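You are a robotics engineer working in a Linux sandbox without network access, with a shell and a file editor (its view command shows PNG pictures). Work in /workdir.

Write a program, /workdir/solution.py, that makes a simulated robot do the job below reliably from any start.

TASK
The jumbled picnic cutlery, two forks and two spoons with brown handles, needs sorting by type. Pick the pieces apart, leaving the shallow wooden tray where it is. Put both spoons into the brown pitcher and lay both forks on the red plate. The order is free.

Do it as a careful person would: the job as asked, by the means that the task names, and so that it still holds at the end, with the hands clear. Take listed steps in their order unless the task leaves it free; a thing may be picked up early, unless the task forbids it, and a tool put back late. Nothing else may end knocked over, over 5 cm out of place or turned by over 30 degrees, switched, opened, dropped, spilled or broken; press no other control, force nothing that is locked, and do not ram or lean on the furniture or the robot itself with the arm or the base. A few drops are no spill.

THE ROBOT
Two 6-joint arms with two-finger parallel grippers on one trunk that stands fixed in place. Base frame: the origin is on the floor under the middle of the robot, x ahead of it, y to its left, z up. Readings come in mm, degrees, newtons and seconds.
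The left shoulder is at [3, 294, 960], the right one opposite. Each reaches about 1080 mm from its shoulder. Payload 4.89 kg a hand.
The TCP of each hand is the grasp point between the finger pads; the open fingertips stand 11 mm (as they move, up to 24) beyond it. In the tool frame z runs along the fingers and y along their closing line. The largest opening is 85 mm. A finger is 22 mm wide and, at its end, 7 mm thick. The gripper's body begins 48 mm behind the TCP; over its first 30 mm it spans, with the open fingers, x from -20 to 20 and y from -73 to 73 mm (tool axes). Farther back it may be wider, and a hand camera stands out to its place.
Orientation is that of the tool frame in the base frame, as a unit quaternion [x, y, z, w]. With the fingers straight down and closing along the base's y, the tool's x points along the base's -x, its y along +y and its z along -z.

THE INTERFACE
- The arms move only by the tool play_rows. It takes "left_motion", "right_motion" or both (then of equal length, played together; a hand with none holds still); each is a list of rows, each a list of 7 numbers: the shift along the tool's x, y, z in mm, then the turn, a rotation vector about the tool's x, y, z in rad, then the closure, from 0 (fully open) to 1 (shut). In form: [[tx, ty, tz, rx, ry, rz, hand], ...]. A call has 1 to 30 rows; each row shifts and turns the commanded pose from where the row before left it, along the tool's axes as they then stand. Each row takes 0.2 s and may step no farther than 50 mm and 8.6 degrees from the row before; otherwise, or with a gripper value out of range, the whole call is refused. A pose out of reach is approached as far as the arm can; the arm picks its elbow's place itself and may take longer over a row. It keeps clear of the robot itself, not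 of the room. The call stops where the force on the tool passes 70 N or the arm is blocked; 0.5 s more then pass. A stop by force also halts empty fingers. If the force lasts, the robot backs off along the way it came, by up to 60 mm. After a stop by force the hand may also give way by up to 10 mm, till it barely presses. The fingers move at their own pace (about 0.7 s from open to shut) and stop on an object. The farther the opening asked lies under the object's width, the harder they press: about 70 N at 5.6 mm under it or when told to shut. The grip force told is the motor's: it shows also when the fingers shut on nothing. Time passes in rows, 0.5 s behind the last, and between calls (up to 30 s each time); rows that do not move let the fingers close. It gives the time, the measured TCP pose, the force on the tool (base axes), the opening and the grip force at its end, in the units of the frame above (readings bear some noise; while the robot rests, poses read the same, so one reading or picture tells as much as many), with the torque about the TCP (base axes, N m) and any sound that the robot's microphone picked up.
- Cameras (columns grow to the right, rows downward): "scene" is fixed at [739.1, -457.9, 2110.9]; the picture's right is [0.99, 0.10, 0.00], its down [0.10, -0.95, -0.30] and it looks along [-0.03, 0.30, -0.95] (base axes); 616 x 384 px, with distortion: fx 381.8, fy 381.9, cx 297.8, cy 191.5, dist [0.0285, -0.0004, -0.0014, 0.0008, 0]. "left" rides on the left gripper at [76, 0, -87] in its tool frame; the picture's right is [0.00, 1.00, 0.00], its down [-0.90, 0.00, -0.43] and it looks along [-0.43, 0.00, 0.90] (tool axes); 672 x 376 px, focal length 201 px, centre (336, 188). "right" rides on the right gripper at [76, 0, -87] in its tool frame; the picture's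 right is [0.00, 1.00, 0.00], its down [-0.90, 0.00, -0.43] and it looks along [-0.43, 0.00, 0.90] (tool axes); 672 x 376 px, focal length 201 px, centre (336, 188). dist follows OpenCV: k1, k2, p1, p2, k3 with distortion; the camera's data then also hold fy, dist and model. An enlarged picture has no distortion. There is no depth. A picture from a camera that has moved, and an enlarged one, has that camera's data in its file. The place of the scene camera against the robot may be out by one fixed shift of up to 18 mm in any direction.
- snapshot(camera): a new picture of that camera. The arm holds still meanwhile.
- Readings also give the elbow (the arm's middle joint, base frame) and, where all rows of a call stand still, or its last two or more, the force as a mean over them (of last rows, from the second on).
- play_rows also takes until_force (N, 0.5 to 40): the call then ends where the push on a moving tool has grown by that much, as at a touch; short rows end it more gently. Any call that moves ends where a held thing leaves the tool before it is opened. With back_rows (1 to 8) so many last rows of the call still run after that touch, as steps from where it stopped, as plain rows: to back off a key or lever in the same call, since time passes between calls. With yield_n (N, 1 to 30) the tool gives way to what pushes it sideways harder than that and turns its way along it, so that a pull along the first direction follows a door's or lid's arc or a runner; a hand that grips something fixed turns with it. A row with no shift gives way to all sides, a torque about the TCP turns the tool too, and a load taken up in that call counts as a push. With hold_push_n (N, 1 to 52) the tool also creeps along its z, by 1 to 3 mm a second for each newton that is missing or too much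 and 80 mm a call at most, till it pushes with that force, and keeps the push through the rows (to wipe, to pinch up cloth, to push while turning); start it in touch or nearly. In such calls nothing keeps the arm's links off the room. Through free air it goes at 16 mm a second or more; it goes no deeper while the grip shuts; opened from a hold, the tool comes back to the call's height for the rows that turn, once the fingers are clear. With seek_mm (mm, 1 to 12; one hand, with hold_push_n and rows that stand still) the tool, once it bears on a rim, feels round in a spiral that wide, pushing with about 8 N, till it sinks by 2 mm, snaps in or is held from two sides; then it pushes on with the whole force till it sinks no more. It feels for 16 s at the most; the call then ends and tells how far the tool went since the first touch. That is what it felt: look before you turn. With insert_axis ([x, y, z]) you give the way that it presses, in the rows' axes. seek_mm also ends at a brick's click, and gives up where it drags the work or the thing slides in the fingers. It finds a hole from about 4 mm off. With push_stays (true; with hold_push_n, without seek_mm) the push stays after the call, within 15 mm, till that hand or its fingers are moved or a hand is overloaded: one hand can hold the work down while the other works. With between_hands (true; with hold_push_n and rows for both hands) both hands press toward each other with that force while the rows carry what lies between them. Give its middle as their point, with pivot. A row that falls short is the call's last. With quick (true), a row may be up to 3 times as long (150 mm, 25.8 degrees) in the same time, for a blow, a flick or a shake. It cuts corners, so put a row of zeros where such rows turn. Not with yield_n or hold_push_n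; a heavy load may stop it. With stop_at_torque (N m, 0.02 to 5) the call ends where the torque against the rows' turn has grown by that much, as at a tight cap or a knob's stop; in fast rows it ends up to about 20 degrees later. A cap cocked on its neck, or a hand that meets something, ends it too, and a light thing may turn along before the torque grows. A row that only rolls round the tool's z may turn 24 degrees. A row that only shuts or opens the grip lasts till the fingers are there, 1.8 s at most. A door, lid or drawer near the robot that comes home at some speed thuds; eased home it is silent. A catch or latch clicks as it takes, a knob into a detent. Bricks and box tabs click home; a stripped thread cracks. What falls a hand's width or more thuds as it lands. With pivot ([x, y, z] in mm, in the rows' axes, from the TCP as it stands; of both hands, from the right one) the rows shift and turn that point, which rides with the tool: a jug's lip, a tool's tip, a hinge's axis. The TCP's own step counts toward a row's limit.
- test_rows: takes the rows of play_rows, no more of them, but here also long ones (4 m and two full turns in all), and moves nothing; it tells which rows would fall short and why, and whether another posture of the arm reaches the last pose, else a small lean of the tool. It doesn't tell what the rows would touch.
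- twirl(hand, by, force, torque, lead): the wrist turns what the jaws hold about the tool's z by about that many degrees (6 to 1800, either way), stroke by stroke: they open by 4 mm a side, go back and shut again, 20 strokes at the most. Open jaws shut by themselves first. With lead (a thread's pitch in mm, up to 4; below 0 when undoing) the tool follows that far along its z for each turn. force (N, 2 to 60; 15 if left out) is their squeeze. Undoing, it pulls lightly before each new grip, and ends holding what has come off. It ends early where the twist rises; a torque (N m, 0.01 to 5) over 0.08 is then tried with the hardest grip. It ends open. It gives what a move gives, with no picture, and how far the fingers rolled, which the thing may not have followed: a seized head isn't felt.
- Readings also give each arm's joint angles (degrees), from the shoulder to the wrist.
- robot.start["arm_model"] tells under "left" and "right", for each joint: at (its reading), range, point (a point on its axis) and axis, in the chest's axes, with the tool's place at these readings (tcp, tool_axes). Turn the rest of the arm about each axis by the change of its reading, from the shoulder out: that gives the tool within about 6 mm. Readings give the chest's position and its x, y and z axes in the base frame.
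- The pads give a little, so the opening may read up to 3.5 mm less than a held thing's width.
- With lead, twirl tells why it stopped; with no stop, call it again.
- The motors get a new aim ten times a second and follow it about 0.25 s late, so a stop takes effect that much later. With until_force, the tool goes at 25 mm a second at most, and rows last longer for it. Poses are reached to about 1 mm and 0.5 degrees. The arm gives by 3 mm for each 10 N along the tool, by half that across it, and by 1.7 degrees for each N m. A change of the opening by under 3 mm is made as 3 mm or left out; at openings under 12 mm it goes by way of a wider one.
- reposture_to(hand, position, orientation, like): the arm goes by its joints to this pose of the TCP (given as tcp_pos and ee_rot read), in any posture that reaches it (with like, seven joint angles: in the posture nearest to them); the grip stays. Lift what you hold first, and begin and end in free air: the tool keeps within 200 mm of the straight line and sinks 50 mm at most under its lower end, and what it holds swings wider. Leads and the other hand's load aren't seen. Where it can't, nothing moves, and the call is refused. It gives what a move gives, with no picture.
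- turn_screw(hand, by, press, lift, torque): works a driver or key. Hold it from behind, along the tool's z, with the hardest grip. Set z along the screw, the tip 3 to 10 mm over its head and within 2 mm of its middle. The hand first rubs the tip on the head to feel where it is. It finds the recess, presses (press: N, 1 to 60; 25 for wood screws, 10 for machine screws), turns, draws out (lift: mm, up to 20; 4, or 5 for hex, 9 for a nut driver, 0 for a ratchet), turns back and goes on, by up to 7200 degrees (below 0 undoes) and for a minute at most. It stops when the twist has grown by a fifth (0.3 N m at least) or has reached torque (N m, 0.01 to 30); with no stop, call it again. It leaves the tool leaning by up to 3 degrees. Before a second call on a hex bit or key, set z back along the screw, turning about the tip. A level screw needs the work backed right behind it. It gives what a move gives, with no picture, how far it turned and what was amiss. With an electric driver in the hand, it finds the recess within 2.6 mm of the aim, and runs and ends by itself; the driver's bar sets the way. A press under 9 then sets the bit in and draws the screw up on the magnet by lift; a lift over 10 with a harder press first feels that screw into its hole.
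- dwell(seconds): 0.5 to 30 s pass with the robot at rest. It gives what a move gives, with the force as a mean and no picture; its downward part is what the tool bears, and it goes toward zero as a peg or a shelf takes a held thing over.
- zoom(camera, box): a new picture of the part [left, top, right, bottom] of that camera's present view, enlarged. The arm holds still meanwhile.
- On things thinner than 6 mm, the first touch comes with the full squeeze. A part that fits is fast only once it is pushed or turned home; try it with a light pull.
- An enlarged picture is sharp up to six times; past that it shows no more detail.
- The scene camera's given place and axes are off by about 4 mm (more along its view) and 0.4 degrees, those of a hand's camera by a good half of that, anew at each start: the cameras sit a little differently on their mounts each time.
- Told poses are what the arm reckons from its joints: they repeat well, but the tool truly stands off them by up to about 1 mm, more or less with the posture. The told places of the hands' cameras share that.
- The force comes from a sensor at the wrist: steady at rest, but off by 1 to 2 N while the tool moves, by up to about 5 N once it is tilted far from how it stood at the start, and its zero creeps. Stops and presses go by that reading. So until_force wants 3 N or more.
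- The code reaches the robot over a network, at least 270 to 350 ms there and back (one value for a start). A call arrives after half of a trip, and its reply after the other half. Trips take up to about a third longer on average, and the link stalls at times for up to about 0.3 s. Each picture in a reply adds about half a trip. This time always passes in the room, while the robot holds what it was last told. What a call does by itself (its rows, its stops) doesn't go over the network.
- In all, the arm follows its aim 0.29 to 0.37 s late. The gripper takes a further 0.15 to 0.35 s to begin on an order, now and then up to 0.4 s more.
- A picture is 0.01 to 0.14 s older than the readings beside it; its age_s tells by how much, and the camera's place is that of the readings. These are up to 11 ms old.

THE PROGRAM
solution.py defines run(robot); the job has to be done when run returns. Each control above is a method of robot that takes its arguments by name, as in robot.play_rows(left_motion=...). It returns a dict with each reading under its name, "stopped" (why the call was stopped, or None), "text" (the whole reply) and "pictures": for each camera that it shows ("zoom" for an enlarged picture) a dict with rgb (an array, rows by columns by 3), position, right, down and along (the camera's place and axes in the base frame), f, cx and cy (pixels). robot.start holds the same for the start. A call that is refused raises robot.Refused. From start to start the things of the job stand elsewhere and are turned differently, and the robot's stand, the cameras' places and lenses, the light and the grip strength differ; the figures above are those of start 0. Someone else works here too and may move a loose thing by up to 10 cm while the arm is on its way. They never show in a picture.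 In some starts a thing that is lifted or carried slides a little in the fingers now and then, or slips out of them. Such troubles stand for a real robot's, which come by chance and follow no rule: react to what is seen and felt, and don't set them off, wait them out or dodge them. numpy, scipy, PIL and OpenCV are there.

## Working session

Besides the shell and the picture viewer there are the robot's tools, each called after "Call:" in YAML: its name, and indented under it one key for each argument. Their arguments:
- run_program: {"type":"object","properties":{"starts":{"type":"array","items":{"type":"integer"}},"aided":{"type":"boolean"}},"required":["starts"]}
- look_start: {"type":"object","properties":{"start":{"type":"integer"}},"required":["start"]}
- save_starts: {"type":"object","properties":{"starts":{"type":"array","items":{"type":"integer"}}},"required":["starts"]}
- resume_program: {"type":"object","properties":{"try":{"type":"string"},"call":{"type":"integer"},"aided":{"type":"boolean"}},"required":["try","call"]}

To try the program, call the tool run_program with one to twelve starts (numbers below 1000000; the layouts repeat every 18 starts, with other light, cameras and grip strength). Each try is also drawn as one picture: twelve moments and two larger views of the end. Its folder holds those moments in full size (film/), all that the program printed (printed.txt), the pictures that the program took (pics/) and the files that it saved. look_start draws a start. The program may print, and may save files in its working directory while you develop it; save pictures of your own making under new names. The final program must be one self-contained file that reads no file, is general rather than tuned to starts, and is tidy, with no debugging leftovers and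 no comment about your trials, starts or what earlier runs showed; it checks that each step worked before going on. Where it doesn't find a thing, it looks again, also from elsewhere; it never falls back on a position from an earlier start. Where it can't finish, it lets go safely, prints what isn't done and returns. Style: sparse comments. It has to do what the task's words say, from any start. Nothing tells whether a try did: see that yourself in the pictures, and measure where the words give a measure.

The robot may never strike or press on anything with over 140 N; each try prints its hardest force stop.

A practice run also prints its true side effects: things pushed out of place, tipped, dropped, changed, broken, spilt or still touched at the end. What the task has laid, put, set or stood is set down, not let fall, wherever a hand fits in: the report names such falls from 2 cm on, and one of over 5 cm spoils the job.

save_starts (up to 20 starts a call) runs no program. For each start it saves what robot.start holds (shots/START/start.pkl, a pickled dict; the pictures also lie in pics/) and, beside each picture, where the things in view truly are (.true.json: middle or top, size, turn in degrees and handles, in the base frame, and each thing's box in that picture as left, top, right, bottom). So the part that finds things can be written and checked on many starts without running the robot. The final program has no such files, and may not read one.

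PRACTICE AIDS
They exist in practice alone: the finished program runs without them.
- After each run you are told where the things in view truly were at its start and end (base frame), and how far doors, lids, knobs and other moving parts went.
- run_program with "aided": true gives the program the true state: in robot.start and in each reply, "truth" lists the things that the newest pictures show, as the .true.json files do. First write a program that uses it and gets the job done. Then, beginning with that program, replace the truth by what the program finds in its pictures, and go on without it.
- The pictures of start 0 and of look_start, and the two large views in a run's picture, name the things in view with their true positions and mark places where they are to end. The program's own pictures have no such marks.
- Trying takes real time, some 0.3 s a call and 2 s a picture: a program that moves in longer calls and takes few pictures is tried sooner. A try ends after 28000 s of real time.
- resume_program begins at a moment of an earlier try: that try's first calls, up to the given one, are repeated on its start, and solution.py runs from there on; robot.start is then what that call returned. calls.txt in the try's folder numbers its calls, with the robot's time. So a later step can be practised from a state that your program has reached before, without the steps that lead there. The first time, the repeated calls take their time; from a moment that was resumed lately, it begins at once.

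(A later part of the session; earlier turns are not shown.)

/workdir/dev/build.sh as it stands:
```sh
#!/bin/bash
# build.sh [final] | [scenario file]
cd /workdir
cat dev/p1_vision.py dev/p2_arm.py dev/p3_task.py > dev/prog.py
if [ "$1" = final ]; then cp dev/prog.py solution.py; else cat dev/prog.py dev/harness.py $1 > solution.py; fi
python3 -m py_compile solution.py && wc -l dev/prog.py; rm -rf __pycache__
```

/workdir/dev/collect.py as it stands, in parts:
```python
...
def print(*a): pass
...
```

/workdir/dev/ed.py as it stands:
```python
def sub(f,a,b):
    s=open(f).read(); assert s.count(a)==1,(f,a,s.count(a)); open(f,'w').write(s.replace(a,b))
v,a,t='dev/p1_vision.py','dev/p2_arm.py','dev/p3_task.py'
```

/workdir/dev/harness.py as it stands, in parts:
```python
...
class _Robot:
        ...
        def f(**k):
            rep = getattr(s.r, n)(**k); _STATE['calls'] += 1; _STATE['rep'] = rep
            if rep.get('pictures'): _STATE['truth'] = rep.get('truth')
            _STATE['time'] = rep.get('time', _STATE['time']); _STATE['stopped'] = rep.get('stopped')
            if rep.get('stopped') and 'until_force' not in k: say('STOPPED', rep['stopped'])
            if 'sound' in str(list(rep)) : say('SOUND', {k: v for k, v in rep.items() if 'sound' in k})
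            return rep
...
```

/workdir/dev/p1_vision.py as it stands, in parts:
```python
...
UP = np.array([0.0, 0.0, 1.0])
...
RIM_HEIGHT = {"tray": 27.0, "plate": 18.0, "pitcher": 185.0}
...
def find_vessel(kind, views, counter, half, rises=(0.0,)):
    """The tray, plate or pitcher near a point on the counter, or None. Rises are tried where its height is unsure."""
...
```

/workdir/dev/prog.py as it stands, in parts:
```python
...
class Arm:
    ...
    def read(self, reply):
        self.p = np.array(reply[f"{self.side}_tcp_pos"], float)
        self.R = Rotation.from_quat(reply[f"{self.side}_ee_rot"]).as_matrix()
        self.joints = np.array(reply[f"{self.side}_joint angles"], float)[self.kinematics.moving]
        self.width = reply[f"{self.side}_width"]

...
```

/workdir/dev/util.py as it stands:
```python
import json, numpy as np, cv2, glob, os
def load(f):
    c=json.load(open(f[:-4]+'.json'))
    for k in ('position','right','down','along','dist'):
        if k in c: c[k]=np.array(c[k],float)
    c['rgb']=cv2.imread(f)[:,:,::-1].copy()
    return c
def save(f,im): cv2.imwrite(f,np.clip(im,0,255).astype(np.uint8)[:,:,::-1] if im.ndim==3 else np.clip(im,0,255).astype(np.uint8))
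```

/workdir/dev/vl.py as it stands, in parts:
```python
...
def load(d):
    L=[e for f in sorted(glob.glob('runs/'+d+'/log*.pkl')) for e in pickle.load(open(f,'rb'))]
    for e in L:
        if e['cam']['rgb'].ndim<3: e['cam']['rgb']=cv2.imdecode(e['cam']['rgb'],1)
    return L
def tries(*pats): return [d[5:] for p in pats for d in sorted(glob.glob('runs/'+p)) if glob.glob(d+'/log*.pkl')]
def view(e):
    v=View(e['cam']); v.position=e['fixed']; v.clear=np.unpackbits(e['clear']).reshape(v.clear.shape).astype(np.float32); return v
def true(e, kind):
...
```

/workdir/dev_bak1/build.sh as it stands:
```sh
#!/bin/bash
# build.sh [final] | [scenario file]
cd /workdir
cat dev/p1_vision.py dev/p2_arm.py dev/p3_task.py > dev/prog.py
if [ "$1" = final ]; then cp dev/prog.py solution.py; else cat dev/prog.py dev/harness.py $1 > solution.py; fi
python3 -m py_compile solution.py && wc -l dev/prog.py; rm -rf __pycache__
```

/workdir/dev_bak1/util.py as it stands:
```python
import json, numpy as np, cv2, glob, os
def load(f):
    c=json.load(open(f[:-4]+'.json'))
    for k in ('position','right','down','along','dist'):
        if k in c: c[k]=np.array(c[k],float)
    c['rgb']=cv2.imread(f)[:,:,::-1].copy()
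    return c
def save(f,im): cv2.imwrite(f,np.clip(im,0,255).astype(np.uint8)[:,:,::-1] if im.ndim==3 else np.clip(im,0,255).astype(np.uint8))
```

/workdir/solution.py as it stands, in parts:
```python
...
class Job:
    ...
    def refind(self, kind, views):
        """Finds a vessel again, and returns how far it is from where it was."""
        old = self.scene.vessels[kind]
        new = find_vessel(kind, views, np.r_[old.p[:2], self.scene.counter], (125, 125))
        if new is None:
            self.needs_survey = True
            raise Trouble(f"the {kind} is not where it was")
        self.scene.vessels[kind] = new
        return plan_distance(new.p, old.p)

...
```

```bash
cd /workdir; cat dev/harness.py; grep -n -B6 -A2 'find_vessel tray' runs/016_start0/out.txt | cut -c1-200 | head -60
```

```text
# ======== development harness ========
import pickle, time as _time, traceback as _tb
_OUT = open('out.txt', 'w'); _LOG = []; _STATE = dict(depth=0, truth=None, tag='', time=0)
np.set_printoptions(suppress=True, precision=1, linewidth=200)
def say(*a): print('  '*_STATE['depth'] + ' '.join(map(str, a)), file=_OUT, flush=True)
def _s(x):
    if isinstance(x, Thing):
        s = '%s%s h%.1f p%.1f r%.0f s%.2f' % (x.kind, np.round(x.p, 1), x.heading, -np.degrees(np.arcsin(np.clip(x.R[2, 0], -1, 1))), np.degrees(np.arcsin(np.clip(x.R[2, 1], -1, 1))), x.score)
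        T = [t for t in _STATE['truth'] or [] if x.kind in t['name'] and x.kind in ('spoon', 'fork', 'plate') and np.linalg.norm(x.p) > 400]
        if T: s += ' err%s' % np.round(min((x.p - t['centre'] for t in T), key=np.linalg.norm))
        return s
    if isinstance(x, Arm): return x.side
    if isinstance(x, Grasp): return 'Grasp(%s lean%s side%s p%s open%s room%.1f)' % (x.arm.side, x.style.lean, x.style.side, np.round(x.p), x.opening, x.room)
    if isinstance(x, View): return 'V'
    if isinstance(x, (list, tuple)): return '[' + '; '.join(map(_s, x)) + ']'
    if isinstance(x, np.ndarray): return str(np.round(x)) if x.ndim == 1 else 'M'
    if isinstance(x, float): return '%.1f' % x
    return str(x)
def _wrap(owner, name, post=None):
    f = owner[name] if isinstance(owner, dict) else getattr(owner, name)
    def g(*a, **k):
        shown = a if isinstance(owner, dict) else a[1:]
        if post is None: say('>', name, *map(_s, shown), 't=%.0f' % _STATE['time'])
        _STATE['depth'] += post is None; old = _STATE['tag']
        if post is None: _STATE['tag'] = name
        try: r = f(*a, **k)
        except Exception as e:
            say('!!', name, repr(e)); raise
        finally: _STATE['depth'] -= post is None; _STATE['tag'] = old
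        if post: say('=', name, post(a, r))
        return r
    if isinstance(owner, dict): owner[name] = g
    else: setattr(owner, name, g)
for n in 'survey inspect look_into_pitcher lower_into_pitcher search pick drag put_in_pitcher lay_on_plate lay_aside put_down back_off park'.split(): _wrap(Job, n)
_wrap(Job, 'measure', lambda a, r: _s(r) + ' last %s counter %.1f' % (np.round(100*support(r, a[2][-1:])), a[0].scene.counter))
_wrap(Job, 'grasp_for_goal', lambda a, r: _s(r))
_wrap(Job, 'grasp_for_tray', lambda a, r: _s(r))
_wrap(Job, 'way_out', lambda a, r: _s(r))
_wrap(Job, 'let_go', lambda a, r: '')
_wrap(Arm, 'check_load', lambda a, r: '%s %s droop %.1f s%.2f w%s' % (a[0].side, np.round(a[0].load.p, 1), np.degrees(np.arctan2(a[0].load.R[0, 0], a[0].load.R[2, 0])), a[0].load.score, a[0].width))
_wrap(globals(), 'find_vessel', lambda a, r: a[0] + ' ' + _s(r))
_wrap(globals(), 'find_pieces', lambda a, r: _s(r))
_wrap(globals(), 'find_leaning', lambda a, r: _s(r))
_follow = Arm.follow
def follow(self, poses, stride=45.0, **o):
    try: r = _follow(self, poses, stride, **o)
    except Trouble as e:
        say('!! follow', self.side, 'to', _s(poses[-1][0]), 'at', _s(self.p), 'q', _s(self.joints), e, '|', _STATE.get('stopped')); raise
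    if o and (r or stride < 4): say('~ follow', o, r, 'off', np.round(self.p - poses[-1][0], 1), 'F', _STATE['rep'][self.side + '_force'])
    return r
Arm.follow = follow
_wr = Arm.within_reach
def within_reach(self, p, R):
    r = _wr(self, p, R)
    if np.linalg.norm(r[0] - p) > 1: say('PULL', self.side, _s(p), '%.0f' % np.linalg.norm(r[0] - p))
    return r
Arm.within_reach = within_reach
_view_of = Arm.view_of
def view_of(self, picture, hide_load=True):
    v = _view_of(self, picture, hide_load)
    _LOG.append(dict(tag=_STATE['tag'], side=self.side, cam={k: picture[k] for k in ('rgb', 'position', 'right', 'down', 'along', 'f', 'cx', 'cy')}, fixed=v.position, clear=np.packbits(v.clear > .5), truth=_STATE['truth'], p=self.p, R=self.R, width=self.width, load=self.load and (self.load.kind, self.load.p, self.load.R), errors=list(self.mount_errors)))
    say('# pic', len(_LOG) - 1, 'call', _STATE['calls'])
    return v
Arm.view_of = view_of
class _Robot:
    def __init__(s, r): s.r = r; s.start = r.start; s.Refused = r.Refused; _STATE['calls'] = 0
    def __getattr__(s, n):
        def f(**k):
            rep = getattr(s.r, n)(**k); _STATE['calls'] += 1; _STATE['rep'] = rep
            if rep.get('pictures'): _STATE['truth'] = rep.get('truth')
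            _STATE['time'] = rep.get('time', _STATE['time']); _STATE['stopped'] = rep.get('stopped')
            if rep.get('stopped') and 'until_force' not in k: say('STOPPED', rep['stopped'])
            if 'sound' in str(list(rep)) : say('SOUND', {k: v for k, v in rep.items() if 'sound' in k})
            return rep
        return f
def run(robot):
    try: (scenario if 'scenario' in globals() else lambda r: Job(r).sort())(_Robot(robot))
    except Exception: say(_tb.format_exc()); raise
    finally:
        say('END t=%.0f cpu=%.0f' % (_STATE['time'], _time.process_time()))
        for e in _LOG: e['cam']['rgb'] = cv2.imencode('.png', np.asarray(e['cam']['rgb'], np.uint8))[1]
        for i in range(0, len(_LOG), 50): pickle.dump(_LOG[i:i+50], open('log%02d.pkl' % (i//50), 'wb'))
1-FAULTS 0 [('spoon', 'lay', (0, 35), 175)]
2-> survey t=0
3-  # pic 0 call 3
4-  # pic 1 call 4
5-  = find_vessel pitcher pitcher[ 999.4  111.4 1075.1] h0.0 p0.0 r-0 s0.97
6-  = find_vessel plate plate[ 881.  -400.6  907.5] h-0.0 p-0.0 r0 s0.95 err[ 3. -2.  4.]
7:  = find_vessel tray tray[ 824.1 -102.   916.8] h-3.1 p-0.0 r0 s0.74
8-> inspect [ 824. -102.  917.] t=5
9-  > park left t=5
10-  # pic 2 call 7
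11-  # pic 3 call 9
12:  = find_vessel tray tray[ 821.7 -101.9  916.8] h-3.2 p-0.0 r-0 s0.82
13-  = find_pieces [spoon[ 820.  -136.5  917.3] h22.3 p3.5 r3 s0.88 err[ 0. -1. -1.]; spoon[823.8 -66.5 916.9] h20.8 p4.0 r-1 s0.76 err[-0.  1. -1.]; fork[822.6 -67.1 908.9] h-2.9 p1.0 r1 s0.81 err[-1
14-= grasp_for_goal Grasp(left lean45 side0 p[ 742. -169.  940.] open23 room3.5)
--
42-  # pic 13 call 44
43-  = find_vessel pitcher pitcher[ 994.6  109.4 1077.4] h0.0 p-0.0 r-0 s0.98
44-  = find_leaning [spoon[998.1 109.4 969.5] h-142.2 p46.7 r3 s0.94 err[ 1. -3. -1.]]
45-> inspect [ 823. -102.  919.] t=114
46-  # pic 14 call 46
47-  # pic 15 call 48
48:  = find_vessel tray tray[ 821.9 -102.9  919.4] h-3.2 p-0.0 r-0 s0.89
49-  = find_pieces [fork[ 820.6 -138.   902.5] h-2.6 p-2.4 r0 s0.85 err[ 1. -2. -6.]; spoon[824.8 -67.2 915.8] h20.7 p3.7 r0 s0.81 err[ 1. -0. -2.]; fork[824.  -67.6 906.6] h-3.1 p0.3 r2 s0.88 err[ 0.
50-= grasp_for_goal Grasp(left lean45 side0 p[745. -97. 939.] open26 room3.5)
--
73-  # pic 24 call 77
74-  = find_vessel pitcher pitcher[ 994.4  109.4 1077.5] h0.0 p-0.0 r-0 s0.98
75-  = find_leaning [spoon[997.9 109.4 969.6] h-142.2 p46.7 r3 s0.96 err[ 1. -3. -0.]; spoon[986.6 101.6 970.4] h-30.0 p47.3 r-0 s0.99 err[ 1. -2. -3.]]
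76-> inspect [ 823. -102.  919.] t=203
77-  # pic 25 call 79
78-  # pic 26 call 81
79:  = find_vessel tray tray[ 821.8 -102.9  919.5] h-3.2 p-0.0 r-0 s0.88
80-  = find_pieces [fork[823.6 -67.5 906.7] h-3.2 p-0.1 r1 s0.85 err[-0. -2. -1.]; fork[ 819.3 -135.9  909. ] h-4.4 p1.8 r0 s0.83 err[-1.  0.  1.]]
81-= grasp_for_goal Grasp(right lean25 side0 p[796. -66. 930.] open30 room28.1)
--
101-  # pic 34 call 110
102-  = find_vessel plate plate[ 876.7 -399.   911.3] h0.0 p0.0 r0 s0.96 err[-1. -0.  8.]
103-  = find_pieces [fork[ 869.2 -420.4  909.2] h-23.6 p-1.6 r-3 s0.89 err[ 0. -1. -4.]]
104-> inspect [ 822. -102.  920.] t=276
105-  # pic 35 call 112
106-  # pic 36 call 114
107:  = find_vessel tray tray[ 820.8 -101.8  920.3] h-3.1 p0.0 r0 s0.84
108-  = find_pieces [fork[ 816.8 -134.   911.7] h-4.8 p0.9 r2 s0.80 err[-3.  2.  4.]]
109-= grasp_for_goal Grasp(right lean25 side0 p[ 789. -132.  932.] open30 room32.4)
--
128-  # pic 44 call 140
129-  = find_vessel plate plate[ 876.9 -398.9  910.7] h0.0 p0.0 r0 s0.96 err[-1.  0.  8.]
130-  = find_pieces [fork[ 869.  -419.4  912.1] h-23.8 p-0.5 r-5 s0.92 err[-1. -0. -1.]; fork[ 885.7 -379.7  912.7] h-23.4 p0.1 r3 s0.90 err[-0. -1. -1.]]
131-> inspect [ 821. -102.  920.] t=330
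132-  # pic 45 call 142
133-  # pic 46 call 144
134:  = find_vessel tray tray[ 821.  -101.9  919.7] h-3.2 p0.0 r-0 s0.85
135-  = find_pieces []
136-> park right t=338
```

```bash
cd /workdir; cat > dev/t59.py <<'EOF'
exec(open('dev/vl.py').read())
import json
for d in tries(*sys.argv[1:]):
    L=load(d); i=int(d.split('start')[1])%18
    z=[t['foot_top_z'][0] for f in glob.glob(f'shots/{i}/pics/*.true.json') for D in [json.load(open(f))] for t in (D if isinstance(D,list) else D['things']) if 'plate' in t['name']][0]
    out=[d]
    for m in re.finditer(r'# pic (\d+) call \d+\n\s*# pic (\d+) call \d+\n\s*= find_vessel tray tray\[([^]]*)\]',open('runs/'+d+'/out.txt').read()):
        vs=[view(L[int(m[1])]),view(L[int(m[2])])]; p=np.array(m[3].split(),float)
        b=find_vessel('tray',vs,p-27*UP,(125,125),(14,))
        out.append('%+.1f>%+.1f(%.2f) |'%(p[2]-27-z,b.p[2]-27-z if b else 99,b.score if b else 0))
    print(*out,flush=True)
EOF
(OMP_NUM_THREADS=1 timeout 560 python3 dev/t59.py '015*' > /tmp/a.txt 2>&1 &) ; OMP_NUM_THREADS=1 timeout 560 python3 dev/t59.py '021*' '016*' '017*' > /tmp/b.txt 2>&1; sleep 5; cat /tmp/a.txt /tmp/b.txt
```

```text
015_start18 +0.9>+2.3(0.89) | +1.7>+2.3(0.85) | +1.4>+2.1(0.85) | +1.0>+2.3(0.89) | +2.2>+2.2(0.89) |
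015_start19 -1.9>+0.3(0.91) | -0.8>+0.1(0.91) | -0.5>+0.2(0.91) | -0.5>+0.2(0.84) | +0.4>+0.2(0.84) | +0.4>+0.3(0.85) | -0.5>+0.4(0.85) | -0.6>+0.2(0.85) |
015_start20 -1.6>+1.5(0.88) | +0.1>+1.1(0.89) | +0.3>+0.9(0.88) | +0.0>+1.6(0.87) | +0.8>+1.9(0.89) |
015_start21 -1.4>-0.3(0.90) | -0.9>-0.2(0.89) | -0.6>-0.4(0.89) | -0.6>+2.1(0.83) | +0.2>+2.1(0.84) | +0.9>+2.1(0.84) | +1.7>+2.0(0.84) |
015_start22 -2.1>-0.5(0.92) | -0.6>-0.2(0.91) | -0.5>-0.2(0.93) | -0.2>+1.7(0.88) | +0.8>+1.4(0.89) |
015_start23 -2.5>+2.2(0.89) | -0.6>-1.0(0.93) | -1.4>-0.9(0.93) | -1.4>+2.1(0.88) | +0.7>+2.1(0.88) | +1.0>+2.2(0.87) |
015_start26 -0.9>+0.6(0.86) | -0.9>+0.5(0.85) | -0.4>+0.5(0.85) | -0.2>-0.2(0.89) | -1.1>-0.1(0.89) | -2.0>+0.5(0.85) | -1.4>+0.6(0.85) | -1.0>+0.7(0.85) |
015_start29 -0.5>+1.1(0.89) | +0.6>+1.0(0.91) | +0.7>+1.2(0.90) | +0.5>-0.1(0.86) | +0.2>-0.0(0.86) |
015_start31 -0.3>+1.1(0.85) | +0.3>+1.1(0.85) | +0.6>+1.1(0.84) | +0.6>+0.0(0.89) | +0.3>-0.2(0.88) | +1.2>+1.0(0.85) | +0.8>+0.1(0.88) |
015_start32 -2.3>+1.0(0.89) | -0.9>+0.9(0.89) | +0.4>+1.0(0.89) | -0.4>-0.4(0.89) | -0.8>-0.3(0.90) |
015_start34 +0.6>-0.6(0.87) | -0.5>-0.6(0.88) | -0.8>-0.6(0.87) | -1.0>-0.5(0.88) | -1.0>-0.5(0.87) | -0.3>-0.4(0.87) | -0.2>-0.6(0.87) | -0.1>-0.5(0.88) |
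015_start35 +0.5>+1.6(0.87) | +1.3>+1.4(0.88) | +0.9>+1.7(0.87) | +0.9>+1.5(0.86) | +0.7>+1.5(0.86) | +1.2>+1.6(0.87) | +1.3>+1.6(0.85) |
013_start2 survey -2.1 -11: 0.87/0.90 +0 | -7: 0.84/0.90 +0 | -3: 0.87/0.90 +0 | +0: 0.90/0.90 +0 | +3: 0.83/0.90 +0 | +6: 0.78/0.90 +0 | +10: 0.68/0.90 +0 |
013_start3 survey -1.8 -11: 0.86/0.90 +1 | -7: 0.84/0.90 +1 | -3: 0.87/0.90 +1 | +0: 0.90/0.90 +1 | +3: 0.86/0.90 +1 | +6: 0.82/0.90 +1 | +10: 0.69/0.90 +1 |
013_start4 survey +0.6 -11: 0.89/0.85 +2 | -7: 0.84/0.85 +2 | -3: 0.76/0.85 +2 | +0: 0.84/0.85 +2 | +3: 0.84/0.85 +2 | +6: 0.75/0.85 +2 | +10: 0.66/0.85 +2 |
013_start5 survey +1.2 -11: 0.82/0.90 +0 | -7: 0.83/0.90 +0 | -3: 0.88/0.90 +0 | +0: 0.90/0.90 +0 | +3: 0.86/0.90 +0 | +6: 0.69/0.70 +9 | +10: 0.61/0.71 +8 |
013_start6 survey -1.8 -11: 0.80/0.90 +2 | -7: 0.82/0.90 +2 | -3: 0.79/0.90 +2 | +0: 0.89/0.90 +2 | +3: 0.89/0.90 +2 | +6: 0.85/0.90 +2 | +10: 0.74/0.90 +2 |
013_start7 survey -4.8 -11: 0.83/0.91 +0 | -7: 0.87/0.91 +0 | -3: 0.89/0.91 +0 | +0: 0.91/0.91 +0 | +3: 0.88/0.91 +0 | +6: 0.74/0.91 +0 | +10: 0.69/0.65 +19 |
021_start3603 -5.6>+1.4(0.89) | -1.5>+1.4(0.89) | +0.2>+1.2(0.88) | +0.6>+0.7(0.86) | +0.6>+0.5(0.87) | +0.4>+0.5(0.87) |
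016_start0 -2.2>+0.9(0.85) | +0.4>+0.8(0.89) | +0.5>+1.0(0.88) | +1.3>+1.0(0.84) | +0.7>+0.7(0.85) |
016_start1 +1.5>+1.6(0.94) | +1.4>+1.4(0.90) | +0.9>+1.7(0.92) | +0.4>+1.3(0.94) | +0.3>+1.4(0.94) | +0.6>+1.2(0.94) | +1.9>+1.7(0.92) |
016_start13 -1.2>-0.5(0.88) | -0.8>-0.3(0.86) | +0.6>+0.3(0.89) | +0.3>+1.0(0.88) | +0.6>+0.6(0.88) | +0.8>-1.4(0.77) | +0.6>+0.5(0.88) | +0.6>+0.5(0.88) | +0.5>+0.4(0.88) | +0.5>+0.5(0.87) | +0.5>+0.5(0.87) | +0.5>+0.6(0.88) | +0.5>+0.6(0.88) | +0.5>+0.5(0.88) | +0.5>+0.3(0.88) | +0.5>+0.4(0.88) | +0.5>+0.4(0.86) | +0.5>+0.6(0.88) | -0.7>-0.2(0.87) | -0.4>+0.3(0.88) | -0.6>+0.3(0.89) | -0.6>-0.4(0.87) | -1.1>-0.5(0.87) |
016_start17 +1.1>+2.2(0.86) | +1.7>+2.2(0.87) | +1.5>+2.1(0.87) | +1.7>+2.3(0.86) | +1.7>+2.1(0.87) | +1.9>+2.0(0.87) | +1.7>+2.3(0.87) | +0.2>-0.2(0.84) | +0.0>-0.3(0.84) |
016_start2 -2.1>+0.4(0.85) | -1.0>+0.4(0.87) | +0.2>+0.5(0.87) | +0.2>+0.3(0.89) | +0.2>+0.2(0.87) | +1.2>+0.5(0.89) | +0.4>+0.6(0.91) |
016_start3 -1.9>+1.5(0.90) | +0.3>+1.6(0.88) | +1.8>+1.4(0.88) | +1.2>+1.3(0.89) | +1.4>+2.4(0.89) | +2.2>+2.1(0.89) |
016_start4 +0.3>+1.8(0.87) | +1.2>+1.9(0.87) | +0.9>+1.6(0.86) | -1.0>+0.0(0.91) | +0.1>+0.2(0.90) |
016_start5 +1.2>+0.5(0.91) | +0.6>+1.6(0.85) | +1.1>+0.4(0.88) | +1.3>+0.2(0.90) | +1.2>+0.6(0.91) | +0.5>+1.4(0.86) | -0.4>+0.5(0.90) | -0.3>+0.7(0.91) | -0.3>+0.3(0.90) | -0.3>+0.4(0.90) | +0.3>+1.3(0.86) |
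016_start8 +0.8>+0.6(0.89) | +0.2>+0.6(0.89) | +0.7>+1.2(0.86) | -0.1>+0.5(0.89) | +0.8>+1.2(0.87) | +0.5>+0.7(0.89) | +0.5>+1.4(0.87) | +1.0>+0.6(0.89) | +0.7>+0.6(0.89) |
016_start9 -1.8>+1.2(0.91) | -0.2>+1.2(0.90) | +0.8>+0.7(0.86) | +0.2>+1.1(0.81) | -0.5>+0.7(0.84) | +0.8>+1.1(0.90) | +0.3>+1.2(0.90) | +0.2>+0.9(0.85) | +0.0>+0.8(0.84) | +0.1>+0.7(0.85) |
017_start1 +1.8>+1.5(0.94) | +1.4>+1.2(0.93) | +0.6>+1.2(0.94) | +0.8>+1.3(0.94) | +1.6>+1.6(0.92) | +2.0>+1.6(0.91) |
017_start13 -0.5>-0.0(0.88) | -0.4>-0.0(0.85) | -0.2>+0.1(0.87) | -0.5>+0.1(0.86) | +0.4>+0.7(0.89) | -0.3>+0.5(0.89) | -0.3>-0.2(0.88) | -0.8>-0.1(0.87) |
017_start17 +0.7>+2.2(0.87) | +1.4>+1.9(0.88) | +1.4>+1.9(0.87) | +0.9>+2.0(0.88) | -0.2>-0.8(0.84) | -0.5>-0.8(0.84) | -0.5>-0.9(0.84) | -0.5>-0.9(0.84) | -0.5>-0.9(0.83) | -0.5>-0.7(0.83) |
017_start8 -0.1>+0.3(0.88) | +0.0>+0.3(0.89) | -0.1>+1.4(0.87) | -0.1>+0.3(0.89) | -0.1>+0.2(0.89) | -0.1>+0.2(0.88) | +0.8>+1.5(0.86) | +0.7>+1.3(0.86) | +0.1>+1.4(0.86) | +0.6>+0.4(0.88) | +0.6>+0.4(0.88) | +0.6>+0.4(0.87) | +0.6>+0.5(0.88) | +0.6>+0.4(0.87) | +0.6>+0.4(0.88) |
```

```bash
cd /workdir; python3 - <<'EOF'
exec(open('dev/ed.py').read())
sub(t,'''        new = find_vessel(kind, views, np.r_[old.p[:2], self.scene.counter], (125, 125))
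''','''        # The tray's rim gives the counter's height. It is sought from above, as its floor passes for a lower rim.
        rise = 14 if kind == "tray" else 0
        new = find_vessel(kind, views, np.r_[old.p[:2], self.scene.counter], (125, 125), (rise,))
''')
sub(t,'''        self.scene.vessels[kind] = new
        return plan_distance''','''        self.scene.vessels[kind], self.scene.counter = new, new.p[2] - RIM_HEIGHT[kind]
        return plan_distance''')
EOF
dev/build.sh final; awk 'length>120' solution.py; diff solution.py dev/prog_019.py; grep -n "^def fit" -A40 dev/p1_vision.py; grep -n "^def scan" -A32 dev/p1_vision.py
```

```text
1375 dev/prog.py
370c370
<     give = [10, 10, 10 if any(rises) else 0, 0, 0, 4 if kind == "tray" else 0]
---
>     give = [10, 10, 10 if len(rises) > 1 else 0, 0, 0, 4 if kind == "tray" else 0]
892,894c892
<         # The tray's rim gives the counter's height. It is sought from above, as its floor passes for a lower rim.
<         rise = 14 if kind == "tray" else 0
<         new = find_vessel(kind, views, np.r_[old.p[:2], self.scene.counter], (125, 125), (rise,))
---
>         new = find_vessel(kind, views, np.r_[old.p[:2], self.scene.counter], (125, 125))
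898c896
<         self.scene.vessels[kind], self.scene.counter = new, new.p[2] - RIM_HEIGHT[kind]
---
>         self.scene.vessels[kind] = new
322:def fit(thing, views, give, widths=(4.0, 2.5, 1.5, 1.0, 0.7)):
323-    """Draws the outline onto the edges; give is the leeway along, then about, the thing's own axes."""
324-    stiffness = 1 / (np.r_[give[:3], np.radians(give[3:])] + 1e-4) ** 2
325-    moved = np.zeros(6)
326-    for width in np.repeat(widths, 3):
327-        normal_matrix, pull = np.diag(stiffness), -stiffness * moved
328-        for view in views:
329-            sigma = max(width, 0.8 * view.pixel_size(thing.p))
330-            points, normals, tangents = silhouette(thing, view)
331-            offsets, strength, seen = edge_profiles(thing, view, 2.5 * sigma)
332-            peak = strength.max(1, keepdims=True)
333-            votes = (strength / (peak + 0.05 ** 2)) ** 1.5 * np.exp(-0.5 * (offsets / sigma) ** 2)
334-            miss = votes @ offsets / (votes.sum(1) + 1e-6)
335-            sheet = np.cross(points - view.position, tangents)
336-            gain = sheet / ((sheet * normals).sum(1, keepdims=True) + 1e-6)
337-            usable = seen & (np.linalg.norm(gain, axis=1) < 4)
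338-            weight = usable * votes.max(1) / (sigma + view.pixel_size(thing.p)) ** 2
339-            jacobian = np.hstack([gain @ thing.R, np.cross(points - thing.p, gain) @ thing.R])
340-            normal_matrix = normal_matrix + jacobian.T @ (weight[:, None] * jacobian)
341-            pull = pull + jacobian.T @ (weight * miss)
342-        change = np.linalg.solve(normal_matrix, pull)
343-        moved += change
344-        spin = Rotation.from_rotvec(change[3:]).as_matrix()
345-        thing = replace(thing, p=thing.p + thing.R @ change[:3], R=thing.R @ spin)
346-    return replace(thing, score=rating(thing, views))
347-
348-
349-def best_first(things):
350-    return sorted(things, key=lambda thing: -thing.score)
351-
352-
353-def has_its_colour(vessel, views):
354-    """The plate is red and the pitcher's mouth is dark, but for glare."""
355-    for view in views:
356-        rgb, seen = view.colours(rings(vessel.p, np.arange(20, 70, 10)))
357-        red, green, blue = rgb[seen].T
358-        fitting = {"tray": red >= 0, "plate": red > 0.85 * (green + blue), "pitcher": green < 60}[vessel.kind]
359-        if fitting.sum() > 0.2 * len(red):
360-            return True
361-    return False
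362-
248:def scan(views, kind, middle, half, cell, headings, most):
249-    """The best places for a level outline, with its frame within half of middle."""
250-    outline = OUTLINES[kind]
251-    parts = outline[:, 6].astype(int)
252-    shares = 1 / np.bincount(parts)[parts] / (parts.max() + 1)
253-    margin = np.linalg.norm(outline[:, :2], axis=1).max() + 2 * cell
254-    grids, fields = zip(*(view.edge_map(middle, np.add(half, margin), cell) for view in views))
255-    shape = [fft.next_fast_len(n) for n in fields[0].shape]
256-    softness = np.exp(-2 * (0.8 * np.pi) ** 2 * np.add.outer(fft.fftfreq(shape[0]) ** 2, fft.fftfreq(shape[1]) ** 2))
257-    spectrum = fft.fft2(sum(fields) / len(views), shape) * softness.astype(np.float32)
258-    inner = tuple(slice(int(margin / cell), n - int(margin / cell)) for n in fields[0].shape)
259-    grid = grids[0][inner]
260-    best, best_heading = np.full(grid.shape[:2], -1.0), np.zeros(grid.shape[:2])
261-    for heading in headings:
262-        spin = np.exp(1j * np.radians(heading))
263-        spots = (outline[:, 0] + 1j * outline[:, 1]) * spin / cell
264-        stamp = np.zeros(shape, np.complex64)
265-        np.add.at(stamp, (np.rint(spots.real).astype(int), np.rint(spots.imag).astype(int)),
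266-                  shares * ((outline[:, 3] + 1j * outline[:, 4]) * spin) ** 2)
267-        match = fft.ifft2(spectrum * fft.fft2(stamp).conj()).real[inner]
268-        best_heading[match > best] = heading
269-        best = np.maximum(best, match)
270-    found = []
271-    while len(found) < most and best.max() > 0.12:
272-        peak = np.unravel_index(best.argmax(), best.shape)
273-        found.append(Thing(kind, grid[peak], turn(UP, best_heading[peak]), best[peak]))
274-        best[plan_distance(grid, grid[peak]) < 10] = -1
275-    return found
276-
277-
278-def silhouette(thing, view):
279-    """Points, normals and tangents of the outline as this view sees it."""
280-    outline = OUTLINES[thing.kind]
```

```bash
cd /workdir; cp solution.py dev/prog_022.py; pgrep -fa 'dev/t5' | head
```

```text
(no output)
```

Call:
run_program:
  starts: [18017,27003,36000,45001,54002,63005,72007,81009,90011,99013,108014,117015]
  aided: false

```text
start 18017: the program ran to its end; ended at 329 s after 140 calls; force stops 0; side effects: none; picture: runs/022_start18017/film.png
truly, at the start (base frame, mm): spoon middle [900.0, 55.0, 915.0], turned 31.0 degrees; brown pitcher middle [1064.0, 241.0, 982.0], turned -34.0 degrees; spoon middle [908.0, -14.0, 915.0], turned 31.0 degrees; fork middle [900.0, 55.0, 904.0], turned 6.0 degrees; enamel plate middle [1002.0, -250.0, 900.0], turned 95.0 degrees; fork middle [908.0, -14.0, 904.0], turned 6.0 degrees
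truly, at the end (base frame, mm): spoon middle [1030.0, 252.0, 968.0], turned -36.0 degrees; brown pitcher middle [1064.0, 240.0, 982.0], turned -34.0 degrees; spoon middle [1042.0, 259.0, 966.0], turned -149.0 degrees; fork middle [996.0, -271.0, 910.0], turned -15.0 degrees; enamel plate middle [1002.0, -250.0, 900.0], turned 95.0 degrees; fork middle [1008.0, -228.0, 910.0], turned -16.0 degrees
truly, parts that move: pan cabinet drawer slides from 0 (shut) to 395 (open) mm: 78.9 at the start, 78.9 to 78.9 on the way, 78.9 at the end; front left burner knob turns from 0 (shut) to 160 (open) degrees: 0 at the start, 0 to 0 on the way, 0 at the end; linen cabinet top drawer slides from 0 (shut) to 395 (open) mm: 0 at the start, 0 to 0 on the way, 0 at the end; back left burner knob turns from 0 (shut) to 160 (open) degrees: 0 at the start, 0 to 0 on the way, 0 at the end
Both spoons are in the pitcher and both forks lie on the plate.

start 27003: the program ran to its end; ended at 349 s after 145 calls; force stops 0; side effects: none; picture: runs/022_start27003/film.png
truly, at the start (base frame, mm): spoon middle [750.0, 64.0, 918.0], turned 28.0 degrees; brown pitcher middle [923.0, 241.0, 985.0], turned -37.0 degrees; spoon middle [754.0, -5.0, 918.0], turned 28.0 degrees; fork middle [750.0, 65.0, 907.0], turned 3.0 degrees; enamel plate middle [850.0, -267.0, 903.0], turned 90.0 degrees; fork middle [754.0, -5.0, 907.0], turned 3.0 degrees
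truly, at the end (base frame, mm): spoon middle [902.0, 280.0, 978.0], turned -167.0 degrees; brown pitcher middle [923.0, 241.0, 985.0], turned -37.0 degrees; spoon middle [903.0, 259.0, 970.0], turned -163.0 degrees; fork middle [856.0, -245.0, 913.0], turned -14.0 degrees; enamel plate middle [850.0, -267.0, 903.0], turned 90.0 degrees; fork middle [847.0, -288.0, 913.0], turned -15.0 degrees; front left burner knob middle [611.0, -447.0, 905.0], turned to 0.0 degrees (shut 0.0, open 160.0); back left burner knob middle [615.0, -526.0, 905.0], turned to 0.0 degrees (shut 0.0, open 160.0)
truly, parts that move: front left burner knob turns from 0 (shut) to 160 (open) degrees: 0 at the start, 0 to 0 on the way, 0 at the end; back left burner knob turns from 0 (shut) to 160 (open) degrees: 0 at the start, 0 to 0 on the way, 0 at the end; pan cabinet drawer slides from 0 (shut) to 395 (open) mm: 0 at the start, 0 to 0 on the way, 0 at the end; linen cabinet top drawer slides from 0 (shut) to 395 (open) mm: 0 at the start, 0 to 0 on the way, 0 at the end
Both spoons are in the pitcher and both forks lie on the plate.

start 36000: the program ran to its end; ended at 344 s after 143 calls; force stops 0; side effects: none; picture: runs/022_start36000/film.png
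truly, at the start (base frame, mm): spoon middle [823.0, -66.0, 918.0], turned 21.0 degrees; brown pitcher middle [1015.0, 90.0, 985.0], turned -43.0 degrees; spoon middle [820.0, -136.0, 918.0], turned 22.0 degrees; fork middle [824.0, -66.0, 908.0], turned -3.0 degrees; enamel plate middle [878.0, -399.0, 903.0], turned -166.0 degrees; fork middle [820.0, -136.0, 908.0], turned -3.0 degrees
truly, at the end (base frame, mm): spoon middle [1001.0, 103.0, 973.0], turned -151.0 degrees; brown pitcher middle [1015.0, 90.0, 985.0], turned -43.0 degrees; spoon middle [988.0, 119.0, 975.0], turned -147.0 degrees; fork middle [888.0, -378.0, 914.0], turned -24.0 degrees; enamel plate middle [878.0, -399.0, 903.0], turned -166.0 degrees; fork middle [869.0, -418.0, 913.0], turned -24.0 degrees; front left burner knob middle [630.0, -559.0, 905.0], turned to 0.0 degrees (shut 0.0, open 160.0)
truly, parts that move: pan cabinet drawer slides from 0 (shut) to 395 (open) mm: 0 at the start, 0 to 0 on the way, 0 at the end; linen cabinet top drawer slides from 0 (shut) to 395 (open) mm: 61 at the start, 61 to 61 on the way, 61 at the end; front left burner knob turns from 0 (shut) to 160 (open) degrees: 0 at the start, 0 to 0 on the way, 0 at the end; back left burner knob turns from 0 (shut) to 160 (open) degrees: 0 at the start, 0 to 0 on the way, 0 at the end
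Both spoons are in the pitcher and both forks lie on the plate.

start 45001: the program ran to its end; ended at 307 s after 139 calls; force stops 0; side effects: none; picture: runs/022_start45001/film.png
truly, at the start (base frame, mm): spoon middle [825.0, 108.0, 925.0], turned 23.0 degrees; brown pitcher middle [1011.0, 272.0, 992.0], turned -41.0 degrees; spoon middle [824.0, 39.0, 925.0], turned 24.0 degrees; fork middle [825.0, 109.0, 915.0], turned -1.0 degrees; enamel plate middle [879.0, -201.0, 910.0], turned -179.0 degrees; fork middle [823.0, 39.0, 915.0], turned -1.0 degrees
truly, at the end (base frame, mm): spoon middle [1026.0, 271.0, 996.0], turned -173.0 degrees; brown pitcher middle [1011.0, 272.0, 992.0], turned -41.0 degrees; spoon middle [990.0, 296.0, 977.0], turned -152.0 degrees; fork middle [885.0, -179.0, 921.0], turned -10.0 degrees; enamel plate middle [878.0, -200.0, 910.0], turned -179.0 degrees; fork middle [875.0, -221.0, 921.0], turned -10.0 degrees; back left burner knob middle [646.0, -470.0, 912.0], turned to 0.0 degrees (shut 0.0, open 160.0); front left burner knob middle [648.0, -390.0, 912.0], turned to 0.0 degrees (shut 0.0, open 160.0)
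truly, parts that move: back left burner knob turns from 0 (shut) to 160 (open) degrees: 0 at the start, 0 to 0 on the way, 0 at the end; front left burner knob turns from 0 (shut) to 160 (open) degrees: 0 at the start, 0 to 0 on the way, 0 at the end; pan cabinet drawer slides from 0 (shut) to 395 (open) mm: 0 at the start, 0 to 0 on the way, 0 at the end; linen cabinet top drawer slides from 0 (shut) to 395 (open) mm: 47.7 at the start, 47.7 to 47.7 on the way, 47.7 at the end
Both spoons are in the pitcher and both forks lie on the plate.

start 54002: the program ran to its end; ended at 355 s after 143 calls; force stops 0; side effects: none; picture: runs/022_start54002/film.png
truly, at the start (base frame, mm): spoon middle [746.0, 14.0, 915.0], turned 27.0 degrees; brown pitcher middle [922.0, 188.0, 982.0], turned -38.0 degrees; spoon middle [749.0, -55.0, 915.0], turned 27.0 degrees; fork middle [746.0, 15.0, 904.0], turned 2.0 degrees; enamel plate middle [894.0, -268.0, 900.0], turned -176.0 degrees; fork middle [748.0, -55.0, 904.0], turned 2.0 degrees
truly, at the end (base frame, mm): spoon middle [941.0, 179.0, 988.0], turned 173.0 degrees; brown pitcher middle [922.0, 188.0, 982.0], turned -38.0 degrees; spoon middle [900.0, 210.0, 967.0], turned -146.0 degrees; fork middle [899.0, -247.0, 910.0], turned -14.0 degrees; enamel plate middle [894.0, -268.0, 900.0], turned -176.0 degrees; fork middle [888.0, -287.0, 910.0], turned -15.0 degrees; front left burner knob middle [599.0, -494.0, 902.0], turned to 0.0 degrees (shut 0.0, open 160.0); back left burner knob middle [602.0, -574.0, 902.0], turned to 0.0 degrees (shut 0.0, open 160.0)
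truly, parts that move: pan cabinet drawer slides from 0 (shut) to 395 (open) mm: 0 at the start, 0 to 0 on the way, 0 at the end; front left burner knob turns from 0 (shut) to 160 (open) degrees: 0 at the start, 0 to 0 on the way, 0 at the end; back left burner knob turns from 0 (shut) to 160 (open) degrees: 0 at the start, 0 to 0 on the way, 0 at the end; linen cabinet top drawer slides from 0 (shut) to 395 (open) mm: 0 at the start, 0 to 0 on the way, 0 at the end
Both spoons are in the pitcher and both forks lie on the plate.

start 63005: the program ran to its end; ended at 375 s after 154 calls; force stops 0; side effects: none; picture: runs/022_start63005/film.png
truly, at the start (base frame, mm): spoon middle [788.0, -13.0, 911.0], turned 24.0 degrees; brown pitcher middle [972.0, 152.0, 978.0], turned -41.0 degrees; spoon middle [787.0, -82.0, 911.0], turned 24.0 degrees; fork middle [787.0, -12.0, 900.0], turned -1.0 degrees; enamel plate middle [840.0, -352.0, 897.0], turned 97.0 degrees; fork middle [786.0, -82.0, 900.0], turned -1.0 degrees
truly, at the end (base frame, mm): spoon middle [947.0, 168.0, 963.0], turned 43.0 degrees; brown pitcher middle [972.0, 152.0, 978.0], turned -41.0 degrees; spoon middle [978.0, 146.0, 981.0], turned 174.0 degrees; fork middle [833.0, -371.0, 907.0], turned -20.0 degrees; enamel plate middle [840.0, -352.0, 897.0], turned 97.0 degrees; fork middle [847.0, -331.0, 907.0], turned -20.0 degrees; front left burner knob middle [614.0, -512.0, 898.0], turned to 0.0 degrees (shut 0.0, open 160.0); back left burner knob middle [613.0, -592.0, 898.0], turned to 0.0 degrees (shut 0.0, open 160.0)
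truly, parts that move: pan cabinet drawer slides from 0 (shut) to 395 (open) mm: 32.4 at the start, 32.4 to 32.4 on the way, 32.4 at the end; front left burner knob turns from 0 (shut) to 160 (open) degrees: 0 at the start, 0 to 0 on the way, 0 at the end; back left burner knob turns from 0 (shut) to 160 (open) degrees: 0 at the start, 0 to 0 on the way, 0 at the end; linen cabinet top drawer slides from 0 (shut) to 395 (open) mm: 0 at the start, 0 to 0 on the way, 0 at the end
Setback: the fork is not where it was.
Both spoons are in the pitcher and both forks lie on the plate.

start 72007: the program ran to its end; ended at 336 s after 140 calls; force stops 0; side effects: none; picture: runs/022_start72007/film.png
truly, at the start (base frame, mm): spoon middle [824.0, 50.0, 917.0], turned 27.0 degrees; brown pitcher middle [998.0, 226.0, 984.0], turned -37.0 degrees; spoon middle [827.0, -19.0, 917.0], turned 28.0 degrees; fork middle [823.0, 51.0, 906.0], turned 3.0 degrees; enamel plate middle [798.0, -265.0, 902.0], turned 83.0 degrees; fork middle [827.0, -19.0, 906.0], turned 3.0 degrees
truly, at the end (base frame, mm): spoon middle [969.0, 237.0, 969.0], turned 2.0 degrees; brown pitcher middle [998.0, 226.0, 984.0], turned -37.0 degrees; spoon middle [973.0, 249.0, 969.0], turned -121.0 degrees; fork middle [801.0, -241.0, 912.0], turned -13.0 degrees; enamel plate middle [797.0, -265.0, 902.0], turned 83.0 degrees; fork middle [792.0, -284.0, 912.0], turned -13.0 degrees
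truly, parts that move: pan cabinet drawer slides from 0 (shut) to 395 (open) mm: 45.8 at the start, 45.8 to 45.8 on the way, 45.8 at the end; front left burner knob turns from 0 (shut) to 160 (open) degrees: 0 at the start, 0 to 0 on the way, 0 at the end; linen cabinet top drawer slides from 0 (shut) to 395 (open) mm: 75.3 at the start, 75.3 to 75.3 on the way, 75.3 at the end; back left burner knob turns from 0 (shut) to 160 (open) degrees: 0 at the start, 0 to 0 on the way, 0 at the end
Both spoons are in the pitcher and both forks lie on the plate.

start 81009: the program ran to its end; ended at 390 s after 166 calls; force stops 0; side effects: none; picture: runs/022_start81009/film.png
truly, at the start (base frame, mm): spoon middle [740.0, 42.0, 907.0], turned 30.0 degrees; brown pitcher middle [906.0, 225.0, 974.0], turned -35.0 degrees; spoon middle [747.0, -27.0, 907.0], turned 30.0 degrees; fork middle [740.0, 43.0, 896.0], turned 5.0 degrees; enamel plate middle [760.0, -279.0, 892.0], turned -11.0 degrees; fork middle [746.0, -27.0, 896.0], turned 5.0 degrees
truly, at the end (base frame, mm): spoon middle [921.0, 226.0, 978.0], turned -174.0 degrees; brown pitcher middle [906.0, 225.0, 974.0], turned -35.0 degrees; spoon middle [883.0, 246.0, 959.0], turned -145.0 degrees; fork middle [754.0, -301.0, 902.0], turned -14.0 degrees; enamel plate middle [759.0, -279.0, 892.0], turned -11.0 degrees; fork middle [764.0, -258.0, 902.0], turned -14.0 degrees; front left burner knob middle [620.0, -474.0, 894.0], turned to 0.0 degrees (shut 0.0, open 160.0); back left burner knob middle [628.0, -553.0, 894.0], turned to 0.0 degrees (shut 0.0, open 160.0)
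truly, parts that move: front left burner knob turns from 0 (shut) to 160 (open) degrees: 0 at the start, 0 to 0 on the way, 0 at the end; back left burner knob turns from 0 (shut) to 160 (open) degrees: 0 at the start, 0 to 0 on the way, 0 at the end; pan cabinet drawer slides from 0 (shut) to 395 (open) mm: 0 at the start, 0 to 0 on the way, 0 at the end; linen cabinet top drawer slides from 0 (shut) to 395 (open) mm: 0 at the start, 0 to 0 on the way, 0 at the end
Setback: the fork is not where it was.
Both spoons are in the pitcher and both forks lie on the plate.

start 90011: the program ran to its end; ended at 325 s after 140 calls; force stops 0; side effects: none; picture: runs/022_start90011/film.png
truly, at the start (base frame, mm): spoon middle [748.0, 129.0, 917.0], turned 31.0 degrees; brown pitcher middle [911.0, 315.0, 984.0], turned -34.0 degrees; spoon middle [756.0, 60.0, 917.0], turned 31.0 degrees; fork middle [748.0, 130.0, 907.0], turned 6.0 degrees; enamel plate middle [831.0, -177.0, 902.0], turned -155.0 degrees; fork middle [755.0, 60.0, 907.0], turned 6.0 degrees
truly, at the end (base frame, mm): spoon middle [890.0, 333.0, 969.0], turned 166.0 degrees; brown pitcher middle [911.0, 315.0, 984.0], turned -34.0 degrees; spoon middle [889.0, 312.0, 977.0], turned 163.0 degrees; fork middle [829.0, -200.0, 913.0], turned -8.0 degrees; enamel plate middle [831.0, -177.0, 902.0], turned -155.0 degrees; fork middle [835.0, -155.0, 913.0], turned -7.0 degrees; back left burner knob middle [646.0, -468.0, 904.0], turned to 0.0 degrees (shut 0.0, open 160.0); front left burner knob middle [638.0, -389.0, 904.0], turned to 0.0 degrees (shut 0.0, open 160.0)
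truly, parts that move: back left burner knob turns from 0 (shut) to 160 (open) degrees: 0 at the start, 0 to 0 on the way, 0 at the end; front left burner knob turns from 0 (shut) to 160 (open) degrees: 0 at the start, 0 to 0 on the way, 0 at the end; pan cabinet drawer slides from 0 (shut) to 395 (open) mm: 0 at the start, 0 to 0 on the way, 0 at the end; linen cabinet top drawer slides from 0 (shut) to 395 (open) mm: 0 at the start, 0 to 0 on the way, 0 at the end
Both spoons are in the pitcher and both forks lie on the plate.

start 99013: the program ran to its end; ended at 372 s after 164 calls; force stops 0; side effects: none; picture: runs/022_start99013/film.png
truly, at the start (base frame, mm): spoon middle [849.0, 63.0, 925.0], turned 27.0 degrees; brown pitcher middle [1023.0, 239.0, 992.0], turned -37.0 degrees; spoon middle [853.0, -5.0, 925.0], turned 28.0 degrees; fork middle [849.0, 65.0, 914.0], turned 3.0 degrees; enamel plate middle [921.0, -252.0, 910.0], turned 90.0 degrees; fork middle [852.0, -5.0, 914.0], turned 3.0 degrees
truly, at the end (base frame, mm): spoon middle [1040.0, 236.0, 997.0], turned 177.0 degrees; brown pitcher middle [1023.0, 239.0, 992.0], turned -37.0 degrees; spoon middle [1003.0, 259.0, 976.0], turned -153.0 degrees; fork middle [916.0, -274.0, 920.0], turned -15.0 degrees; enamel plate middle [921.0, -252.0, 910.0], turned 90.0 degrees; fork middle [927.0, -230.0, 920.0], turned -14.0 degrees
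truly, parts that move: pan cabinet drawer slides from 0 (shut) to 395 (open) mm: 64.3 at the start, 64.3 to 64.3 on the way, 64.3 at the end; front left burner knob turns from 0 (shut) to 160 (open) degrees: 0 at the start, 0 to 0 on the way, 0 at the end; linen cabinet top drawer slides from 0 (shut) to 395 (open) mm: 0 at the start, 0 to 0 on the way, 0 at the end; back left burner knob turns from 0 (shut) to 160 (open) degrees: 0 at the start, 0 to 0 on the way, 0 at the end
Setback: the fork is not where it was.
Both spoons are in the pitcher and both forks lie on the plate.

start 108014: the program ran to its end; ended at 333 s after 140 calls; force stops 0; side effects: none; picture: runs/022_start108014/film.png
truly, at the start (base frame, mm): spoon middle [732.0, 114.0, 909.0], turned 30.0 degrees; brown pitcher middle [897.0, 299.0, 976.0], turned -34.0 degrees; spoon middle [740.0, 45.0, 909.0], turned 31.0 degrees; fork middle [732.0, 115.0, 898.0], turned 6.0 degrees; enamel plate middle [859.0, -199.0, 894.0], turned 24.0 degrees; fork middle [739.0, 45.0, 898.0], turned 6.0 degrees
truly, at the end (base frame, mm): spoon middle [866.0, 313.0, 962.0], turned -34.0 degrees; brown pitcher middle [897.0, 299.0, 976.0], turned -34.0 degrees; spoon middle [873.0, 321.0, 961.0], turned -145.0 degrees; fork middle [855.0, -219.0, 904.0], turned -9.0 degrees; enamel plate middle [859.0, -199.0, 894.0], turned 24.0 degrees; fork middle [861.0, -175.0, 904.0], turned -10.0 degrees; back left burner knob middle [625.0, -482.0, 896.0], turned to 0.0 degrees (shut 0.0, open 160.0); front left burner knob middle [617.0, -402.0, 896.0], turned to 0.0 degrees (shut 0.0, open 160.0)
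truly, parts that move: back left burner knob turns from 0 (shut) to 160 (open) degrees: 0 at the start, 0 to 0 on the way, 0 at the end; front left burner knob turns from 0 (shut) to 160 (open) degrees: 0 at the start, 0 to 0 on the way, 0 at the end; pan cabinet drawer slides from 0 (shut) to 395 (open) mm: 0 at the start, 0 to 0 on the way, 0 at the end; linen cabinet top drawer slides from 0 (shut) to 395 (open) mm: 0 at the start, 0 to 0 on the way, 0 at the end
Both spoons are in the pitcher and both forks lie on the plate.

start 117015: the program ran to its end; ended at 324 s after 139 calls; force stops 0; side effects: none; picture: runs/022_start117015/film.png
truly, at the start (base frame, mm): spoon middle [811.0, 75.0, 908.0], turned 19.0 degrees; brown pitcher middle [1007.0, 225.0, 975.0], turned -45.0 degrees; spoon middle [805.0, 6.0, 908.0], turned 20.0 degrees; fork middle [811.0, 76.0, 897.0], turned -5.0 degrees; enamel plate middle [739.0, -235.0, 892.0], turned -161.0 degrees; fork middle [804.0, 6.0, 897.0], turned -5.0 degrees
truly, at the end (base frame, mm): spoon middle [981.0, 246.0, 959.0], turned -29.0 degrees; brown pitcher middle [1007.0, 225.0, 975.0], turned -45.0 degrees; spoon middle [986.0, 255.0, 962.0], turned -156.0 degrees; fork middle [743.0, -212.0, 903.0], turned -10.0 degrees; enamel plate middle [739.0, -235.0, 892.0], turned -161.0 degrees; fork middle [736.0, -255.0, 903.0], turned -10.0 degrees; back left burner knob middle [593.0, -490.0, 895.0], turned to 0.0 degrees (shut 0.0, open 160.0); front left burner knob middle [600.0, -411.0, 895.0], turned to 0.0 degrees (shut 0.0, open 160.0)
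truly, parts that move: back left burner knob turns from 0 (shut) to 160 (open) degrees: 0 at the start, 0 to 0 on the way, 0 at the end; front left burner knob turns from 0 (shut) to 160 (open) degrees: 0 at the start, 0 to 0 on the way, 0 at the end; pan cabinet drawer slides from 0 (shut) to 395 (open) mm: 30.5 at the start, 30.5 to 30.5 on the way, 30.5 at the end; linen cabinet top drawer slides from 0 (shut) to 395 (open) mm: 48.2 at the start, 48.2 to 48.2 on the way, 48.2 at the end
Both spoons are in the pitcher and both forks lie on the plate.
```

```bash
cd /workdir; ls runs/022_start18017 runs/022_start18017/film; python3 - <<'EOF'
import glob
from PIL import Image
im=Image.open('runs/022_start18017/film.png'); print(im.size)
for f in sorted(glob.glob('runs/022_start18017/film/*'))[-3:]: print(f, Image.open(f).size if f.endswith(('png','jpg')) else '')
EOF
grep -il -e 'left the' -e 'thud' -e 'slip' runs/022_*/calls.txt runs/022_*/printed.txt; cat runs/022_*/printed.txt | sort | uniq -c
```

```text
runs/022_start18017:
calls.txt
film
film.png
pics
printed.txt
solution.py

runs/022_start18017/film:
00_0s.png
01_19s.png
02_41s.png
03_65s.png
04_85s.png
05_104s.png
06_137s.png
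07_164s.png
08_197s.png
09_236s.png
10_282s.png
11_329s.png
(1280, 1000)
runs/022_start18017/film/09_236s.png (640, 400)
runs/022_start18017/film/10_282s.png (640, 400)
runs/022_start18017/film/11_329s.png (640, 400)
     12 Both spoons are in the pitcher and both forks lie on the plate.
      3 Setback: the fork is not where it was.
```

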